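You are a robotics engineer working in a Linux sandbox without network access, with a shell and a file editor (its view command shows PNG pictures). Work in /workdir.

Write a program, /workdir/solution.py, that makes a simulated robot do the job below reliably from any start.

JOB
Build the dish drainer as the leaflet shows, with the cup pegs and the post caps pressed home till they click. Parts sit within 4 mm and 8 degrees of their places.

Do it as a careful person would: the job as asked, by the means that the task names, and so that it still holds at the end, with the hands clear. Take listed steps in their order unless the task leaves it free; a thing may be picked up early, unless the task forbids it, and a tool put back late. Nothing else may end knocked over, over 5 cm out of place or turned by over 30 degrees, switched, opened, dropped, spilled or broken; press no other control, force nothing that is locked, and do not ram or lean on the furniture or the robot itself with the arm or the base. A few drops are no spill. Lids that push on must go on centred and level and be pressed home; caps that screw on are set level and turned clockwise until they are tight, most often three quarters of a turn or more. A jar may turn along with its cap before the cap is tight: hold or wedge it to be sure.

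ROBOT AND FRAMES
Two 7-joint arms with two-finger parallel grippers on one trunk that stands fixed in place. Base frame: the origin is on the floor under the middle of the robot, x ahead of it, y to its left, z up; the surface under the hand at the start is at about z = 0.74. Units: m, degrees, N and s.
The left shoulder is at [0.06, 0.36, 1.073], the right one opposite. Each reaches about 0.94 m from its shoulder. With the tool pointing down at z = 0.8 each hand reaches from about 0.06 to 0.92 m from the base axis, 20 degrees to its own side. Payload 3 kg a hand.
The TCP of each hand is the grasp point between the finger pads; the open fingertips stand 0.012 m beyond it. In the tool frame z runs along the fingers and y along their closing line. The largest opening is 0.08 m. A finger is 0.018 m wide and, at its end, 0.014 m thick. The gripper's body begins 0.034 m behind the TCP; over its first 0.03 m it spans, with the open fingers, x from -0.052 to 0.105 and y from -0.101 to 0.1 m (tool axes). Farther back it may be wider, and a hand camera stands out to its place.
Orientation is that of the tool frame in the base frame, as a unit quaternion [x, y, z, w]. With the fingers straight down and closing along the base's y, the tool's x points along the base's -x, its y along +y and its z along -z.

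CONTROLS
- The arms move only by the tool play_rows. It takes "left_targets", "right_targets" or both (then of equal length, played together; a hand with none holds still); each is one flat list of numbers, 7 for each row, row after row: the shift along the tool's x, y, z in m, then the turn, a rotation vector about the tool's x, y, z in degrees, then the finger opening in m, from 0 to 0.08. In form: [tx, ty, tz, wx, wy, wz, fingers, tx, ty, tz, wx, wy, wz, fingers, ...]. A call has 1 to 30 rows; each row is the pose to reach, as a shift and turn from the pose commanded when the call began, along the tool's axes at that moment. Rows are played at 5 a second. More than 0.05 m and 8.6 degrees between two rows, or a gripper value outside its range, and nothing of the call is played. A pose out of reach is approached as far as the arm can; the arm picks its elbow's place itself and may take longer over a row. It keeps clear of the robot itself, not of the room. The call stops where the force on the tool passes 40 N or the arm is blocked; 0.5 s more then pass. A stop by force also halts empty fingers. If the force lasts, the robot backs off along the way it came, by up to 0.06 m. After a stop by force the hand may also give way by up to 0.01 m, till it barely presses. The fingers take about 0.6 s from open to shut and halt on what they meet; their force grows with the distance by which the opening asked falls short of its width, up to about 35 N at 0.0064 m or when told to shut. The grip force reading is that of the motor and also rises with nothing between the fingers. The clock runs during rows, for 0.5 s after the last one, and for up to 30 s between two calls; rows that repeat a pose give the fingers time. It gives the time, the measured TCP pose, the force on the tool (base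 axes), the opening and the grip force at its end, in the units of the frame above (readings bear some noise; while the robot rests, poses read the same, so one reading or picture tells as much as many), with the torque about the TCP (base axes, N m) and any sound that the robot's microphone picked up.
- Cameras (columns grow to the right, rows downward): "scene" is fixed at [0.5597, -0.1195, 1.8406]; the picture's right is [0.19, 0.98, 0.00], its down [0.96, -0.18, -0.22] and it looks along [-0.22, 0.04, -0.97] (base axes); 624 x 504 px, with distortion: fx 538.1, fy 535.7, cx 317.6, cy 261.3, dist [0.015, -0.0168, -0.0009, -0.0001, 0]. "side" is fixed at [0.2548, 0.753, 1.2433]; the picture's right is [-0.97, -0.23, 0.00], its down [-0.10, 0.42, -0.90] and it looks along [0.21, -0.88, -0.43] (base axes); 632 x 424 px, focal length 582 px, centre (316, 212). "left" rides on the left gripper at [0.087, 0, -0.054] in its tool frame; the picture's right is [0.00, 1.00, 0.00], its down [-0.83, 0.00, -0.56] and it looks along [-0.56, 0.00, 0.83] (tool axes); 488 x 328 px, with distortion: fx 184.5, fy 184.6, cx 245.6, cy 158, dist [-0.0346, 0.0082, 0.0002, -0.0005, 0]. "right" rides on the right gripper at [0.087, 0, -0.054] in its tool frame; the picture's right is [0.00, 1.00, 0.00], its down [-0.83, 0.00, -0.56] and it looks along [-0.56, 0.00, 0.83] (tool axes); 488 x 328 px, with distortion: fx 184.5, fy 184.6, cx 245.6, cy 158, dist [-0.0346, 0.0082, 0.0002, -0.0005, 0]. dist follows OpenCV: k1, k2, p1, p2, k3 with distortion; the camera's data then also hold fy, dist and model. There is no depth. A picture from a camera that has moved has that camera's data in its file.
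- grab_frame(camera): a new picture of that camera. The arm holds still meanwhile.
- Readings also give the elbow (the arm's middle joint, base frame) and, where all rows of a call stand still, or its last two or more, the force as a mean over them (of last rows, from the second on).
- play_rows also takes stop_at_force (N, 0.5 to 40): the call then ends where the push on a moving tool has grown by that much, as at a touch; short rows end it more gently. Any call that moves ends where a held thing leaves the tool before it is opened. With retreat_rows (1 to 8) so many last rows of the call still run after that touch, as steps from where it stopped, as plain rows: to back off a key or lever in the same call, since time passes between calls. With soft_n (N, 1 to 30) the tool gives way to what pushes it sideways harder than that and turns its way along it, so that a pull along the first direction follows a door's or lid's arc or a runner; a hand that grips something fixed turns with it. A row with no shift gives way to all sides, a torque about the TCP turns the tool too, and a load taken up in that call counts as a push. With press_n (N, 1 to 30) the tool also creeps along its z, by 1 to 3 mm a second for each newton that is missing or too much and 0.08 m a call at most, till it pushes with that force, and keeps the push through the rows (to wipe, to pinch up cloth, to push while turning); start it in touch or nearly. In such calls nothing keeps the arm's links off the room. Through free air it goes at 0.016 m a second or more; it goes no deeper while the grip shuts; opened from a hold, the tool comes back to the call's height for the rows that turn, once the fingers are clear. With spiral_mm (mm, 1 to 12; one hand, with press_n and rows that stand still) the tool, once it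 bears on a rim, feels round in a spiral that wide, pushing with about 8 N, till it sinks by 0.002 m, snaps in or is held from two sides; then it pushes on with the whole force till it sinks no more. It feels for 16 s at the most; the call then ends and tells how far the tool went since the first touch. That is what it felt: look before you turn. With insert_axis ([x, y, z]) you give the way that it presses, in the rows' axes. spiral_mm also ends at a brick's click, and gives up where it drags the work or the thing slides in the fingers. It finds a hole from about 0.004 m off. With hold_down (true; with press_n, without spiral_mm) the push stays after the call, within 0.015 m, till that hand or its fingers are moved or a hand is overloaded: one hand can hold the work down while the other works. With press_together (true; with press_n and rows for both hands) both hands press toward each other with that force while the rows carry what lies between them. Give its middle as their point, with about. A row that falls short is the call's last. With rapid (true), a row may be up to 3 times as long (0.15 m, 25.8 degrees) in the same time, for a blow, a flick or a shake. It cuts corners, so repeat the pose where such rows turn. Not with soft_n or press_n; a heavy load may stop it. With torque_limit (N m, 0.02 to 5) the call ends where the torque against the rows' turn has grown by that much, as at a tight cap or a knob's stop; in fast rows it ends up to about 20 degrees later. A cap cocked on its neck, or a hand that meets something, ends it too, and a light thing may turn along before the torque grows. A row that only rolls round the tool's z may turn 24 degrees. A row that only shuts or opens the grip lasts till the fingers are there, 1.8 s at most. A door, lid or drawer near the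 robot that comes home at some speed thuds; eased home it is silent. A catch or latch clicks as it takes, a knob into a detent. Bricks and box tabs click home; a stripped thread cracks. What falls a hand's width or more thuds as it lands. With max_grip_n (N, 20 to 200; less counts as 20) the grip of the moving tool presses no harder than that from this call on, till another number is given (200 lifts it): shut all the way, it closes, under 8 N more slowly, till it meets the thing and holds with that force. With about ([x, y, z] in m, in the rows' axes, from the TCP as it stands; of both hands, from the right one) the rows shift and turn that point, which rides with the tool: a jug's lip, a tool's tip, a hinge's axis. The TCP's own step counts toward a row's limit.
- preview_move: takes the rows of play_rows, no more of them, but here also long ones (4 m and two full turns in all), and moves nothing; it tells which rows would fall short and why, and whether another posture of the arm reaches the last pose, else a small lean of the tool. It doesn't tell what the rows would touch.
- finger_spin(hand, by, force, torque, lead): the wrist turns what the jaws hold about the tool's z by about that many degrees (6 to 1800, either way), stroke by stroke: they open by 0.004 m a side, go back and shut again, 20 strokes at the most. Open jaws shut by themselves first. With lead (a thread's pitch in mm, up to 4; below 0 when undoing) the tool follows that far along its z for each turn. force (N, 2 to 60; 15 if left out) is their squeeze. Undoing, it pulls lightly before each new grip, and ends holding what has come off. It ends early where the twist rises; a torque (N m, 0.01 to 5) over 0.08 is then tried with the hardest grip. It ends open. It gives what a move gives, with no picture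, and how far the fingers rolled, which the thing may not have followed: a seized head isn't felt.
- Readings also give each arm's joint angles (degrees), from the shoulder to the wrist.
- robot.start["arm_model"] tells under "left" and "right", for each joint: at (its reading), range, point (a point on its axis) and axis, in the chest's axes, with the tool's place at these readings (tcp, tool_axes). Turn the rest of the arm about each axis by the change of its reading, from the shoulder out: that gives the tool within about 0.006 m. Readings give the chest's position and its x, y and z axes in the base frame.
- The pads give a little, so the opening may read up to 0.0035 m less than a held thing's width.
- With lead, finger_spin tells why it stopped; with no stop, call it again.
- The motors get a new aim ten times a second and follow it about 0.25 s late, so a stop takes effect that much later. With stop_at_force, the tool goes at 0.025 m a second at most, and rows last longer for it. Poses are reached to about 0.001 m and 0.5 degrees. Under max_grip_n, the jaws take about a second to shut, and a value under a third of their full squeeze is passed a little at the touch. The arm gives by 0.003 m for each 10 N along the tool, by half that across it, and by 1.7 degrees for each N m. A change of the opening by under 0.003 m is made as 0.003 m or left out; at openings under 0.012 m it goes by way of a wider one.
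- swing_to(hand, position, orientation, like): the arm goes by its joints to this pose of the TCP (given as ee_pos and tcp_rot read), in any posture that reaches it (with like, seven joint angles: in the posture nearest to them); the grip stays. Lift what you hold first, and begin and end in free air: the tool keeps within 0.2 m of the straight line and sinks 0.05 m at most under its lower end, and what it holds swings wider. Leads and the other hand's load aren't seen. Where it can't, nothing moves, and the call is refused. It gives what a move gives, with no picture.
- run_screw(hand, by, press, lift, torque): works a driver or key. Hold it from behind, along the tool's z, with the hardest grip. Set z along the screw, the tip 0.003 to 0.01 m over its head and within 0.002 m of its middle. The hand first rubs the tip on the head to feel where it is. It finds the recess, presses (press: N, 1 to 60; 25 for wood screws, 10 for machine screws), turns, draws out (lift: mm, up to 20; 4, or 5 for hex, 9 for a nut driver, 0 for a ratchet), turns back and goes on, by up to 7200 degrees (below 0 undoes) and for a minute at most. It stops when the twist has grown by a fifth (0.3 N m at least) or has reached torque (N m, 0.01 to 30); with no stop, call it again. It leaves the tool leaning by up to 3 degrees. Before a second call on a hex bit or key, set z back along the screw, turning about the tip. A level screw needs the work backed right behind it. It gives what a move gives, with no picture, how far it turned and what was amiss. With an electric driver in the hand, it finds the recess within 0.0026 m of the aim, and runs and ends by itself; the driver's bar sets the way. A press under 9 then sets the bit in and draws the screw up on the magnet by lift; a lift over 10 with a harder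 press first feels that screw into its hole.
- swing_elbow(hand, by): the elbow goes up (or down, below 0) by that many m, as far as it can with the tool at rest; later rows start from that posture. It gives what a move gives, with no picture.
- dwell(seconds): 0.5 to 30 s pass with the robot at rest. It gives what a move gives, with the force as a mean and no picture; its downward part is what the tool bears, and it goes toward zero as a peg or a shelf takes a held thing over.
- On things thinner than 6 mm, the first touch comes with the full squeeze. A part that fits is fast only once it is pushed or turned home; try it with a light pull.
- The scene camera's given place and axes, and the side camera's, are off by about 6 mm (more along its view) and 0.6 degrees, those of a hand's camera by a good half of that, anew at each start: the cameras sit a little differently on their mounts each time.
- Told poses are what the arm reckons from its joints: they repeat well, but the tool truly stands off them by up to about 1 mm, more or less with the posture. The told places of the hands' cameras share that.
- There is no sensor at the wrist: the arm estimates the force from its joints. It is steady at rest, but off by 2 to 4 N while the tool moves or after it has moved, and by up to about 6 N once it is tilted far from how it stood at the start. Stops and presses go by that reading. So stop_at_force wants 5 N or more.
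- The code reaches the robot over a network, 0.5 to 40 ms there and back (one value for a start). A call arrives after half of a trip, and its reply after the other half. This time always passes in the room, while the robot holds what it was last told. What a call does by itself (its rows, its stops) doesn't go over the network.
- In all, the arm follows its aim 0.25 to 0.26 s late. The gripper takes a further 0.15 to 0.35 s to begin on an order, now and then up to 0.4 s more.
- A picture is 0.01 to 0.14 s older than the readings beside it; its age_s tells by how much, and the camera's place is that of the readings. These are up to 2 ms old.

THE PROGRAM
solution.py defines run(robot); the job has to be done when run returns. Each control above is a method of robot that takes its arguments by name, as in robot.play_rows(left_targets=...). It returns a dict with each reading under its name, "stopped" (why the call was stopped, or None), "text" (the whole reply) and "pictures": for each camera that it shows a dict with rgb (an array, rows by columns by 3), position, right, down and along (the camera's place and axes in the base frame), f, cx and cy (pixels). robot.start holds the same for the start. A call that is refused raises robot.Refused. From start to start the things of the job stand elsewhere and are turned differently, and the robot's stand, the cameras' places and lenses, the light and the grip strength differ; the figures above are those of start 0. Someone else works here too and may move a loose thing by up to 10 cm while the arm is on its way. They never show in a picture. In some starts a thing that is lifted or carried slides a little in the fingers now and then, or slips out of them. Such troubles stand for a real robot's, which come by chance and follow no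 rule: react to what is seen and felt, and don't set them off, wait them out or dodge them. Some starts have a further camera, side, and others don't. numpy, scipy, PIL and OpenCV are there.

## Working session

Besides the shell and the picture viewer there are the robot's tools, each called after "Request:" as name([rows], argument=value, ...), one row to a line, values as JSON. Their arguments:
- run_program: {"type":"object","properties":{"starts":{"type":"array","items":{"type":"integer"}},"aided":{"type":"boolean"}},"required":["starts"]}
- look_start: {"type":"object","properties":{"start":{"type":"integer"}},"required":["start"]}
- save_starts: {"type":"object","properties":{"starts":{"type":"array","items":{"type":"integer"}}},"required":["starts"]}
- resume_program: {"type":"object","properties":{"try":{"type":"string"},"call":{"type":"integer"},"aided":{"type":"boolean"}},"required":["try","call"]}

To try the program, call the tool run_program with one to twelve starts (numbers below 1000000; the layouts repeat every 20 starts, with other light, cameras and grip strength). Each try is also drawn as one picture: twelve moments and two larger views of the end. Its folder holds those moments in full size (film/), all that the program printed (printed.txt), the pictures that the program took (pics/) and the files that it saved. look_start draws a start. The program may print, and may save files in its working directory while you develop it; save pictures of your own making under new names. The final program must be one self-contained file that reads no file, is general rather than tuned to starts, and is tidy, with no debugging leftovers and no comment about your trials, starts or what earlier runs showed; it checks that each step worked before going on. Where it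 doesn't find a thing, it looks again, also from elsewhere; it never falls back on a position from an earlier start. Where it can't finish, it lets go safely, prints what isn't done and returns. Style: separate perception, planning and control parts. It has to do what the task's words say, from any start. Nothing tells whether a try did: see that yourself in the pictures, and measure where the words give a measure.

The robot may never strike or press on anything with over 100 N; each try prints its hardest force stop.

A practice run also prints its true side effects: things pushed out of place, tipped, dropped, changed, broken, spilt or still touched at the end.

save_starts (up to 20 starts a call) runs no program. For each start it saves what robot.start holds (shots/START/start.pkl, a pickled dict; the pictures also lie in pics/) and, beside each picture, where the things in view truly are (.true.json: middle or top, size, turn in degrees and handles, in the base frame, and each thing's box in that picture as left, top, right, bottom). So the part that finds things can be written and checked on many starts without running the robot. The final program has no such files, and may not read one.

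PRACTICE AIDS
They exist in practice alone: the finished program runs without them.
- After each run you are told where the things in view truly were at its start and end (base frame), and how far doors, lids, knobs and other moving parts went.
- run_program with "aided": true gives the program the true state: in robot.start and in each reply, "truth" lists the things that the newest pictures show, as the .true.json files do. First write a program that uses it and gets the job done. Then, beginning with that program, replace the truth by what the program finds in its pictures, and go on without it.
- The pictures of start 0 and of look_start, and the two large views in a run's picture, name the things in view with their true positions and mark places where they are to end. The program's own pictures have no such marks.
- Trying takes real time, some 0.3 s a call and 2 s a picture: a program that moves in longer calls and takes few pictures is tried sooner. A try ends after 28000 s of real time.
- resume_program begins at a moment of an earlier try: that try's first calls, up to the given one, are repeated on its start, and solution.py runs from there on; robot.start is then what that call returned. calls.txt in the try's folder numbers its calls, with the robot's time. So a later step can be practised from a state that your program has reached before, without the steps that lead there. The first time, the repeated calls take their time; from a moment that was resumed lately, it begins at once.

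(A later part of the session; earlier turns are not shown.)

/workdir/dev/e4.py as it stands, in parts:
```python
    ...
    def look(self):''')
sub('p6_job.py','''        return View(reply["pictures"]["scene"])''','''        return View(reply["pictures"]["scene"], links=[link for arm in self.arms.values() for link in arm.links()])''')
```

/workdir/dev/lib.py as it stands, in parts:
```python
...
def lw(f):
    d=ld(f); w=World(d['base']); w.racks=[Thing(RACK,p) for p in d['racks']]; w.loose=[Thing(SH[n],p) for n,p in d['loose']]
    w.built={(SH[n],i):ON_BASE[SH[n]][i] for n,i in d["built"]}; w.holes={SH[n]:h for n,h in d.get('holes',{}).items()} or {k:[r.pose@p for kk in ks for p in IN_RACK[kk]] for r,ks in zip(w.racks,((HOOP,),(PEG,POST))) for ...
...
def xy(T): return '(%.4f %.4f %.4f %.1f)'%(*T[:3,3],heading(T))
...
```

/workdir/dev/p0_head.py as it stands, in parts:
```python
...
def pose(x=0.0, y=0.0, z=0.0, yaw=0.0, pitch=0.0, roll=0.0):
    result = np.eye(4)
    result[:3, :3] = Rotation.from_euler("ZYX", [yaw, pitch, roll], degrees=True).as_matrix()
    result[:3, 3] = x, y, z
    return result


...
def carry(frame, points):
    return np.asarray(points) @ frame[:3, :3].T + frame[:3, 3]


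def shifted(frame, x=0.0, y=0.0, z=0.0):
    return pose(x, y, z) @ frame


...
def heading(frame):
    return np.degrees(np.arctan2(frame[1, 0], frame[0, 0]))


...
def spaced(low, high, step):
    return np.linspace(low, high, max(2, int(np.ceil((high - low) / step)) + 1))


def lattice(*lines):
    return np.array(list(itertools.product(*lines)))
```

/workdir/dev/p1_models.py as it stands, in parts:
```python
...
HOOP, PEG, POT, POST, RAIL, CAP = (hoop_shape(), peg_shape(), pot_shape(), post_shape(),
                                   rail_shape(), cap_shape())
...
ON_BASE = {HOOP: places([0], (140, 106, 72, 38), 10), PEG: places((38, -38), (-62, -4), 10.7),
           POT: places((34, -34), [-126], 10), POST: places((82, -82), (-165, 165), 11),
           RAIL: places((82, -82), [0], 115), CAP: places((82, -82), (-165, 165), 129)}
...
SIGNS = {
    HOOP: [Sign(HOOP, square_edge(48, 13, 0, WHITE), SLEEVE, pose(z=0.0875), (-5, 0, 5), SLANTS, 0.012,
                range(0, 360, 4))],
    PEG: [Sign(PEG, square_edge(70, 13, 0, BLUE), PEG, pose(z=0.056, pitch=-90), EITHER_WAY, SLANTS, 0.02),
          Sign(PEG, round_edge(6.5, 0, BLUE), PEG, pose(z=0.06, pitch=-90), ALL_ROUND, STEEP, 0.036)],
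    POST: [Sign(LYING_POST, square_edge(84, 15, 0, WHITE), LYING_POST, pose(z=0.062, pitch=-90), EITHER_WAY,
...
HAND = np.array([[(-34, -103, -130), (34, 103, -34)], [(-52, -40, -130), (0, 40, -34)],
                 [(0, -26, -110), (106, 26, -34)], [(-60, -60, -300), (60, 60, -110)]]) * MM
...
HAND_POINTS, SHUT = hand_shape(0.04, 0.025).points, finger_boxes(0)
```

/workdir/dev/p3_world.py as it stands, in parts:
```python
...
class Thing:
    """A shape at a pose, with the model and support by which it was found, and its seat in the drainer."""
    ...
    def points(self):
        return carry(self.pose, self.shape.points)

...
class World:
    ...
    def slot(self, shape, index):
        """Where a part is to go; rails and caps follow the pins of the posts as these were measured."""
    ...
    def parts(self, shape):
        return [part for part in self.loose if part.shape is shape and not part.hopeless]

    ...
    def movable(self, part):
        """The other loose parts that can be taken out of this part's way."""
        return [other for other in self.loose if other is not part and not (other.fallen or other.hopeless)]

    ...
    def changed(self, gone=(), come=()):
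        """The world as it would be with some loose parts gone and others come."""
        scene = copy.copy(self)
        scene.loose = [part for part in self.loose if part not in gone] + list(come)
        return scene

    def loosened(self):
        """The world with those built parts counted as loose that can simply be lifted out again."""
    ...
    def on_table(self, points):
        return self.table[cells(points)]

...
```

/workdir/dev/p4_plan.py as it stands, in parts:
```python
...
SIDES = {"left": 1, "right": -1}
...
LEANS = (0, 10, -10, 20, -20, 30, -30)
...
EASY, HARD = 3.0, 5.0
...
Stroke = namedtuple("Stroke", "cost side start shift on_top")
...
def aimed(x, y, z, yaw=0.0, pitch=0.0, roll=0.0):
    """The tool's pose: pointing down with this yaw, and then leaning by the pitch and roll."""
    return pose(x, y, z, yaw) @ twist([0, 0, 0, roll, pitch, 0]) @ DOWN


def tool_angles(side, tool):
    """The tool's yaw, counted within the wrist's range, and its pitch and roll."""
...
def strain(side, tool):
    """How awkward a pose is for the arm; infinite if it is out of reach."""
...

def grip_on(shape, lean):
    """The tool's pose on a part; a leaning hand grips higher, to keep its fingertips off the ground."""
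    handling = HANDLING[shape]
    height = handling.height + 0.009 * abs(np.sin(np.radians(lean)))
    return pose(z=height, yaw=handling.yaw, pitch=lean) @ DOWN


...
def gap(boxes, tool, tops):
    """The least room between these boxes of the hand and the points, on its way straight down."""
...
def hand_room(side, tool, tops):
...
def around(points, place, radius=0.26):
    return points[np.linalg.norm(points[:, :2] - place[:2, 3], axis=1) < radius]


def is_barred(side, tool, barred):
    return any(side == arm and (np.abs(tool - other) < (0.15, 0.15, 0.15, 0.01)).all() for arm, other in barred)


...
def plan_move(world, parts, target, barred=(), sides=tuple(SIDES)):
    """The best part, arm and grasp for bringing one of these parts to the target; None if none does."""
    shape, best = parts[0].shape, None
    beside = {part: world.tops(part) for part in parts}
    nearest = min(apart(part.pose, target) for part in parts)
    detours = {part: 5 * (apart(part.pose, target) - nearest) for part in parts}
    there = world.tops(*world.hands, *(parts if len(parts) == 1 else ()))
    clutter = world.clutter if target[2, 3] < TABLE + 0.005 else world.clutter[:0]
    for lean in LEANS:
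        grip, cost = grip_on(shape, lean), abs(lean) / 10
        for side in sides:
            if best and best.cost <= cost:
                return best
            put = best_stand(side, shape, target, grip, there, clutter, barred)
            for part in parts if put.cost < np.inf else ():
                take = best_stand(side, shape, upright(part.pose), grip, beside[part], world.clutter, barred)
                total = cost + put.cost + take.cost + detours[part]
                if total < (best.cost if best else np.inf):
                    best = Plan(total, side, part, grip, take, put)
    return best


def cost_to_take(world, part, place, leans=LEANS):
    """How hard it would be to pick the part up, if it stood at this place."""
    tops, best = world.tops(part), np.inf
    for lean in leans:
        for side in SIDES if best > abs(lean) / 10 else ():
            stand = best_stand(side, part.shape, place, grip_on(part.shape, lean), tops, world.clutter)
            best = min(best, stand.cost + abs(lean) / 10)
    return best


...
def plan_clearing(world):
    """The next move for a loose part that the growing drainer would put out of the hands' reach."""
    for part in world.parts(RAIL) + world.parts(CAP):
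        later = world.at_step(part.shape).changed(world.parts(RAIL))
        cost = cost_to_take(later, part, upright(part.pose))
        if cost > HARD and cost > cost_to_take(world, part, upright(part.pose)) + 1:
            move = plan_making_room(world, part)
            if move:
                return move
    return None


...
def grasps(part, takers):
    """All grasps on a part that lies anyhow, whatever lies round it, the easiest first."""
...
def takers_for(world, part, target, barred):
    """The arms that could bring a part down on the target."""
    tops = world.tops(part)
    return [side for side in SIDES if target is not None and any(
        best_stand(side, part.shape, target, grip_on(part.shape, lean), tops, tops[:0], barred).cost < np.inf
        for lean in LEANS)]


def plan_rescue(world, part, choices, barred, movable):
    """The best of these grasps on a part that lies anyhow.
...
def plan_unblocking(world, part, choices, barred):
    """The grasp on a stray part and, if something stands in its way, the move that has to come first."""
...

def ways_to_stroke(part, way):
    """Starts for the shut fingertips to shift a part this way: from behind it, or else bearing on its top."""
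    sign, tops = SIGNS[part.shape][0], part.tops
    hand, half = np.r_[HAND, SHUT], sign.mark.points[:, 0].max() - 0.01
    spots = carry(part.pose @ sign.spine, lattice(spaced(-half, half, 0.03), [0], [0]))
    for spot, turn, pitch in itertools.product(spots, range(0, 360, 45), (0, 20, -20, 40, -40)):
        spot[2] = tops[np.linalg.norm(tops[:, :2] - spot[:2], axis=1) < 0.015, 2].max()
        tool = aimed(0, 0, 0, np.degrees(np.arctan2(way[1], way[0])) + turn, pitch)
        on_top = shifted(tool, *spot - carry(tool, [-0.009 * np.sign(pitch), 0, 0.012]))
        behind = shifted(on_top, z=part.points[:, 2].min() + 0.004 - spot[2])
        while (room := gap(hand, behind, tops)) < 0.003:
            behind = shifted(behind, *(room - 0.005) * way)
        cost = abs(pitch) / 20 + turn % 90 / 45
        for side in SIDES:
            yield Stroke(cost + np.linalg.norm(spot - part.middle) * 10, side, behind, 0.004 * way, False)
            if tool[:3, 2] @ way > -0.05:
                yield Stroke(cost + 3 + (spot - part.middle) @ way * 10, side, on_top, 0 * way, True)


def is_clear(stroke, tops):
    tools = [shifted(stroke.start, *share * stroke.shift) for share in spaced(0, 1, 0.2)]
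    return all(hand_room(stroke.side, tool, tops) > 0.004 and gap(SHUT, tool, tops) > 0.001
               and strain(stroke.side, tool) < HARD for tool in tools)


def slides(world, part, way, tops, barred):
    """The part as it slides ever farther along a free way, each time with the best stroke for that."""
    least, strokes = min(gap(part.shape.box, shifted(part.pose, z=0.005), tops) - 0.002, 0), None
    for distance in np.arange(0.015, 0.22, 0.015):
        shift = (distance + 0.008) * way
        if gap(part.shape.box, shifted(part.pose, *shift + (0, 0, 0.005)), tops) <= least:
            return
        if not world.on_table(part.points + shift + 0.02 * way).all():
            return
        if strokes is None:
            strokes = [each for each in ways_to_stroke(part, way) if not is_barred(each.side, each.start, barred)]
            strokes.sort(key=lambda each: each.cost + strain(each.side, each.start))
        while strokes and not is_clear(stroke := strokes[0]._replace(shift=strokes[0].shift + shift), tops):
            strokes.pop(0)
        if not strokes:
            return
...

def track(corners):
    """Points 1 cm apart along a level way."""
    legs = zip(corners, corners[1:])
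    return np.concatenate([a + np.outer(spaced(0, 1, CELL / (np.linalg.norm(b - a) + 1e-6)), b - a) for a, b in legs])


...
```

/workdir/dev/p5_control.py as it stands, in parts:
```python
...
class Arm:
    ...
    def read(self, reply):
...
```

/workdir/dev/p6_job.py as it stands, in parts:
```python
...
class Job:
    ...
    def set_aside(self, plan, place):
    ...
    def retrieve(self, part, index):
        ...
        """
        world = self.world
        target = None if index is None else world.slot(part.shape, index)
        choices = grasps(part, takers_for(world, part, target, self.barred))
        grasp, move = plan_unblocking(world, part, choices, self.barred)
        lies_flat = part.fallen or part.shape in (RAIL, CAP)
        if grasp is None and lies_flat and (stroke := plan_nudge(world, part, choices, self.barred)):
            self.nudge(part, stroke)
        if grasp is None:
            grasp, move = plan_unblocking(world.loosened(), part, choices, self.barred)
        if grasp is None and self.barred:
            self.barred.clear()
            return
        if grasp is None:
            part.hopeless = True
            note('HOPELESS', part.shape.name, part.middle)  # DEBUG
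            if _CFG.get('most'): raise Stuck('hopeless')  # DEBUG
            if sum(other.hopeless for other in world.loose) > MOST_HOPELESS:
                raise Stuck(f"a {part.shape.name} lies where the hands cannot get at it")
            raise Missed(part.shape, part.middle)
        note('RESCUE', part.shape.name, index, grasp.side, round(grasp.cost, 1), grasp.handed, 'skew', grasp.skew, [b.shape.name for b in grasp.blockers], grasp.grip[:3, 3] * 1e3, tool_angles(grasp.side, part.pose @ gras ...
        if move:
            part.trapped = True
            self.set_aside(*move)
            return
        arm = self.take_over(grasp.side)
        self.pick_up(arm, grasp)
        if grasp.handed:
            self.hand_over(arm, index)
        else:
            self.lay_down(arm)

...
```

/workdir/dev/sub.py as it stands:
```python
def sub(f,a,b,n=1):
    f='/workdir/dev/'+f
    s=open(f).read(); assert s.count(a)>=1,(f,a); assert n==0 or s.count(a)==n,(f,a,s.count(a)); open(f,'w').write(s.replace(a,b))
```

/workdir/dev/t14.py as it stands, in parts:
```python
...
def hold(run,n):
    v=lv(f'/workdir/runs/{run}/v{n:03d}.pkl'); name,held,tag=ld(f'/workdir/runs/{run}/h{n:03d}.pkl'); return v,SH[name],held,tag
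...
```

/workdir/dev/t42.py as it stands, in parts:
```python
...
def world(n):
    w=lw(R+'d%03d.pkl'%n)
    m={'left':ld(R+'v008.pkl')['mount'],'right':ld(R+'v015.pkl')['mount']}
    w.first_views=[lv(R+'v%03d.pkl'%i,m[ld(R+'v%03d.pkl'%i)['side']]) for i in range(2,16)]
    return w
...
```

```bash
cd /workdir/dev; mkdir -p old12; cp p*.py old12/; cat > /tmp/ed.py <<'EOF'
from sub import sub
P='p4_plan.py'
sub(P,'''def grip_on(shape, lean):
''','''def leans(shape):
    """The hand's leans on a part; leaning farther on a hoop, its camera would look along the legs."""
    return [lean for lean in LEANS if shape is not HOOP or lean <= 10]


def grip_on(shape, lean):
''')
sub(P,'''    for lean in LEANS:
        grip, cost = grip_on''','''    for lean in leans(shape):
        grip, cost = grip_on''')
sub(P,'''def cost_to_take(world, part, place, leans=LEANS):''','''def cost_to_take(world, part, place, choices=None):''')
sub(P,'''    for lean in leans:
''','''    for lean in choices or leans(part.shape):
''')
sub(P,'''        for lean in LEANS)]''','''        for lean in leans(part.shape))]''')
sub(P,'''def ways_to_stroke(part, way):''','''def plan_lifting_off(world, part, choices, barred):
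    """A grasp on something that blocks a stray part, and is itself too hemmed in to be taken as usual."""
    grasp = plan_rescue(world, part, choices, barred, world.movable(part))
    lifts = (plan_rescue(world, other, grasps(other, ()), barred, ()) for other in (grasp.blockers if grasp else ()))
    return next(filter(None, lifts), None)


def ways_to_stroke(part, way):''')
s=open(P).read()
a=s.index('def ways_to_stroke('); b=s.index('def track(corners)')
s=s[:a]+'''def ways_to_stroke(part, way):
    """Starts for the shut fingertips to shift a part this way: from behind it, or else bearing on its top."""
    sign, tops, across = SIGNS[part.shape][0], part.tops, np.cross(way, [0, 0, 1])
    hand, half, spine = np.r_[HAND, SHUT], sign.mark.points[:, 0].max() - 0.01, part.pose @ sign.spine
    lengthwise = abs(spine[:3, 0] @ way) > 0.9
    spots = carry(spine, lattice([0] if lengthwise else spaced(-half, half, 0.03), [0], [0]))
    for spot, turn, pitch in itertools.product(spots, range(0, 360, 45), (0, 14, -14, 22, -22, 40, -40)):
        spot[2] = tops[np.linalg.norm(tops[:, :2] - spot[:2], axis=1) < 0.015, 2].max()
        tool = aimed(0, 0, 0, np.degrees(np.arctan2(way[1], way[0])) + turn, pitch)
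        on_top = shifted(tool, *spot - carry(tool, [-0.009 * np.sign(pitch), 0, 0.012]))
        behind = shifted(on_top, z=part.points[:, 2].min() + 0.004 - spot[2])
        while (room := gap(hand, behind, tops)) < 0.003:
            behind = shifted(behind, *(room - 0.005) * way)
        cost = abs(pitch) / 20 + turn % 90 / 45 + np.linalg.norm(spot - part.middle) * 10
        for side in SIDES:
            for aside in (0, 0.005, -0.005) if lengthwise else (0,):
                yield Stroke(cost + abs(aside) * 200, side, shifted(behind, *aside * across), 0.004 * way, False)
            if tool[:3, 2] @ way > -0.05:
                yield Stroke(cost + 25, side, on_top, 0 * way, True)


def is_clear(stroke, tops):
    """Whether the hand has room all along a stroke; on a part's top, the fingertips soon lose their hold."""
    tools = (shifted(stroke.start, *share * stroke.shift) for share in spaced(0, 1, 0.2))
    return not (stroke.on_top and np.linalg.norm(stroke.shift) > 0.055) and all(
        strain(stroke.side, tool) < HARD and hand_room(stroke.side, tool, tops) > 0.004
        and gap(SHUT, tool, tops) > 0.001 for tool in tools)


def slides(world, part, way, tops, barred):
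    """The part as it slides ever farther along a free way, each time with the best stroke for that."""
    least, strokes = min(gap(part.shape.box, shifted(part.pose, z=0.005), tops) - 0.002, 0), None
    for distance in np.arange(0.015, 0.25, 0.015):
        shift = (distance + 0.008) * way
        if gap(part.shape.box, shifted(part.pose, *shift + (0, 0, 0.005)), tops) <= least:
            return
        if not world.on_table(part.points + shift + 0.02 * way).all():
            return
        if strokes is None:
            strokes = [each for each in ways_to_stroke(part, way) if not is_barred(each.side, each.start, barred)]
            strokes.sort(key=lambda each: each.cost + strain(each.side, each.start))
        while strokes and not is_clear(stroke := strokes[0]._replace(shift=strokes[0].shift + shift), tops):
            strokes.pop(0)
        if not strokes:
            return
        yield distance, Thing(part.shape, shifted(part.pose, *distance * way)), stroke


def plan_nudge(world, part, choices, barred, depth=2):
    """The first of the strokes that bring a part, along free ways, to where it can be gripped."""
    tops = around(np.r_[world.tops(part), world.clutter], part.pose, 0.45)
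    headings = np.r_[heading(part.pose @ SIGNS[part.shape][0].spine) + np.arange(0, 360, 45),
                     heading(world.base) + np.arange(0, 360, 90)]
    ways = [list(slides(world, part, pose(yaw=yaw)[:3, 0], tops, barred)) for yaw in headings]
    for _, moved, stroke in sorted(sum(ways, []), key=lambda stop: stop[0] + stop[2].cost / 100):
        if plan_unblocking(world.changed([part], [moved]), moved, choices, ())[0]:
            return stroke
    for _, moved, stroke in sorted((way[-1] for way in ways if way and depth > 1), key=lambda stop: stop[2].cost):
        if plan_nudge(world.changed([part], [moved]), moved, choices, (), depth - 1):
            return stroke
    return None


'''+s[b:]
open(P,'w').write(s)
J='p6_job.py'
sub(J,'''        if grasp is None:
            grasp, move = plan_unblocking(world.loosened(), part, choices, self.barred)
''','''        if grasp is None:
            grasp = plan_lifting_off(world, part, choices, self.barred)
        if grasp is None:
            grasp, move = plan_unblocking(world.loosened(), part, choices, self.barred)
''')
sub(J,'''        if move:
            part.trapped = True
            self.set_aside(*move)
''','''        part.trapped = True
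        if move:
            self.set_aside(*move)
''')
EOF
PYTHONPATH=. python3 /tmp/ed.py
cat > t48.py <<'EOF'
from lib import *
for f,sh,k in (('h_040_start201.pkl',POST,0),('h_040_start202.pkl',PEG,1)):
    w=lw(f); p=[q for q in w.loose if q.fallen][0]; t=time.time()
    ch=grasps(p,takers_for(w,p,w.slot(sh,k),()))
    st=plan_nudge(w,p,ch,()); print(f,st and (st.cost,st.side,xy(st.start),tool_angles(st.side,st.start),st.shift,st.on_top),time.time()-t)
    g=plan_lifting_off(w,p,ch,()); print(g and (g.part.shape.name,g.cost,g.grip[:3,3]),time.time()-t)
EOF
cat > t49.py <<'EOF'
from lib import *
for f in sorted(glob.glob('/workdir/runs/03[379]*/world.pkl')+glob.glob('/workdir/runs/040*/world.pkl')):
    w=lw(f); out=[]
    for k in range(4):
        pl=plan_move(w,w.parts(HOOP),w.slot(HOOP,k))
        if not pl: out.append('NONE'); break
        out.append('%.1f/%d'%(pl.cost,round(tool_angles('left',pl.grip)[1])))
        w.loose.remove(pl.part); w.built[HOOP,k]=ON_BASE[HOOP][k]
    print(f.split('/')[-2],out,flush=True)
EOF
python3 t48.py & python3 t49.py; wait
```

```text
033_start32 ['4.9/-30', '2.6/0', '2.6/0', '2.6/0']
033_start33 ['0.2/0', '2.6/0', '2.6/0', '2.6/0']
033_start34 ['1.1/0', '2.6/0', '2.6/0', '2.6/0']
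033_start35 ['6.1/-20', '3.6/0', '2.6/0', '2.6/0']
033_start36 ['1.2/0', '2.6/0', '2.6/0', '8.7/0']
033_start37 ['4.5/-30', '2.6/0', '2.6/0', '2.6/0']
033_start38 ['3.5/-20', '2.5/0', '2.5/0', '2.5/0']
033_start39 ['4.2/-20', '2.9/0', '2.6/0', '2.6/0']
033_start40 ['4.7/-20', '2.6/0', '2.6/0', '3.6/10']
033_start41 ['5.2/-20', '2.6/0', '2.6/0', '2.6/0']
033_start42 ['0.1/0', '2.5/0', '2.5/0', '2.5/0']
033_start43 ['0.2/0', '2.6/0', '2.6/0', '2.6/0']
037_start44 ['0.2/0', '2.6/0', '2.6/0', '2.6/0']
037_start45 ['1.6/-10', '2.6/0', '2.6/0', '2.6/0']
037_start46 ['0.6/0', '2.6/0', '2.6/0', '8.9/0']
037_start47 ['0.1/0', '2.5/0', '2.5/0', '2.5/0']
037_start48 ['4.3/-20', '2.6/0', '2.6/0', '2.6/0']
037_start49 ['0.2/0', '2.6/0', '2.6/0', '2.6/0']
037_start50 ['0.2/0', '2.5/0', '2.5/0', '2.5/0']
037_start51 ['0.1/0', '2.6/0', '2.6/0', '2.6/0']
037_start52 ['4.6/-20', '2.6/0', '2.6/0', '2.6/0']
037_start53 ['0.2/0', '2.6/0', '2.6/0', '2.6/0']
037_start54 ['1.3/-10', '2.6/0', '2.6/0', '2.6/0']
037_start55 ['11.1/-20', '3.5/0', '2.6/0', '2.6/0']
039_start56 ['1.2/0', '2.6/0', '2.6/0', '9.1/0']
039_start57 ['4.5/-30', '2.6/0', '2.6/0', '2.6/0']
039_start58 ['3.5/-20', '2.5/0', '2.5/0', '2.5/0']
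039_start59 ['3.9/-20', '2.8/0', '2.6/0', '2.6/0']
039_start60 ['3.8/-10', '2.6/0', '2.6/0', '2.7/0']
039_start61 ['5.2/-30', '2.6/0', '2.6/0', '2.6/0']
039_start62 ['0.1/0', '2.5/0', '2.5/0', '2.5/0']
039_start63 ['0.2/0', '2.6/0', '2.6/0', '2.6/0']
039_start64 ['0.2/0', '2.6/0', '2.6/0', '2.6/0']
039_start65 ['1.4/-10', '2.6/0', '2.6/0', '2.6/0']
039_start66 ['0.5/0', '2.6/0', '2.6/0', '2.6/0']
039_start67 ['0.1/0', '2.5/0', '2.5/0', '2.5/0']
040_start200 ['4.0/-10', '2.6/0', '2.6/0', '7.8/10']
040_start201 ['5.2/-20', '2.6/0', '2.6/0', '2.6/0']
040_start202 ['0.1/0', '2.5/0', '2.5/0', '2.5/0']
040_start203 ['0.2/0', '2.6/0', '2.6/0', '2.6/0']
040_start204 ['0.2/0', '2.6/0', '2.6/0', '2.6/0']
040_start205 ['1.4/-10', '2.6/0', '2.6/0', '2.6/0']
h_040_start201.pkl (np.float64(1.0864170543851743), 'right', '(0.3868 -0.2030 0.7562 174.8)', array([-5.1993, -0.    ,  0.    ]), array([-0.0106, -0.1165, -0.    ]), False) 20.884021043777466
None 21.845942735671997
h_040_start202.pkl (np.float64(0.10520791506278698), 'right', '(0.3752 -0.1292 0.7562 -175.0)', array([ 5.0237, -0.    , -0.    ]), array([ 0.005 , -0.0568,  0.    ]), False) 40.3602557182312
None 45.70126914978027
```

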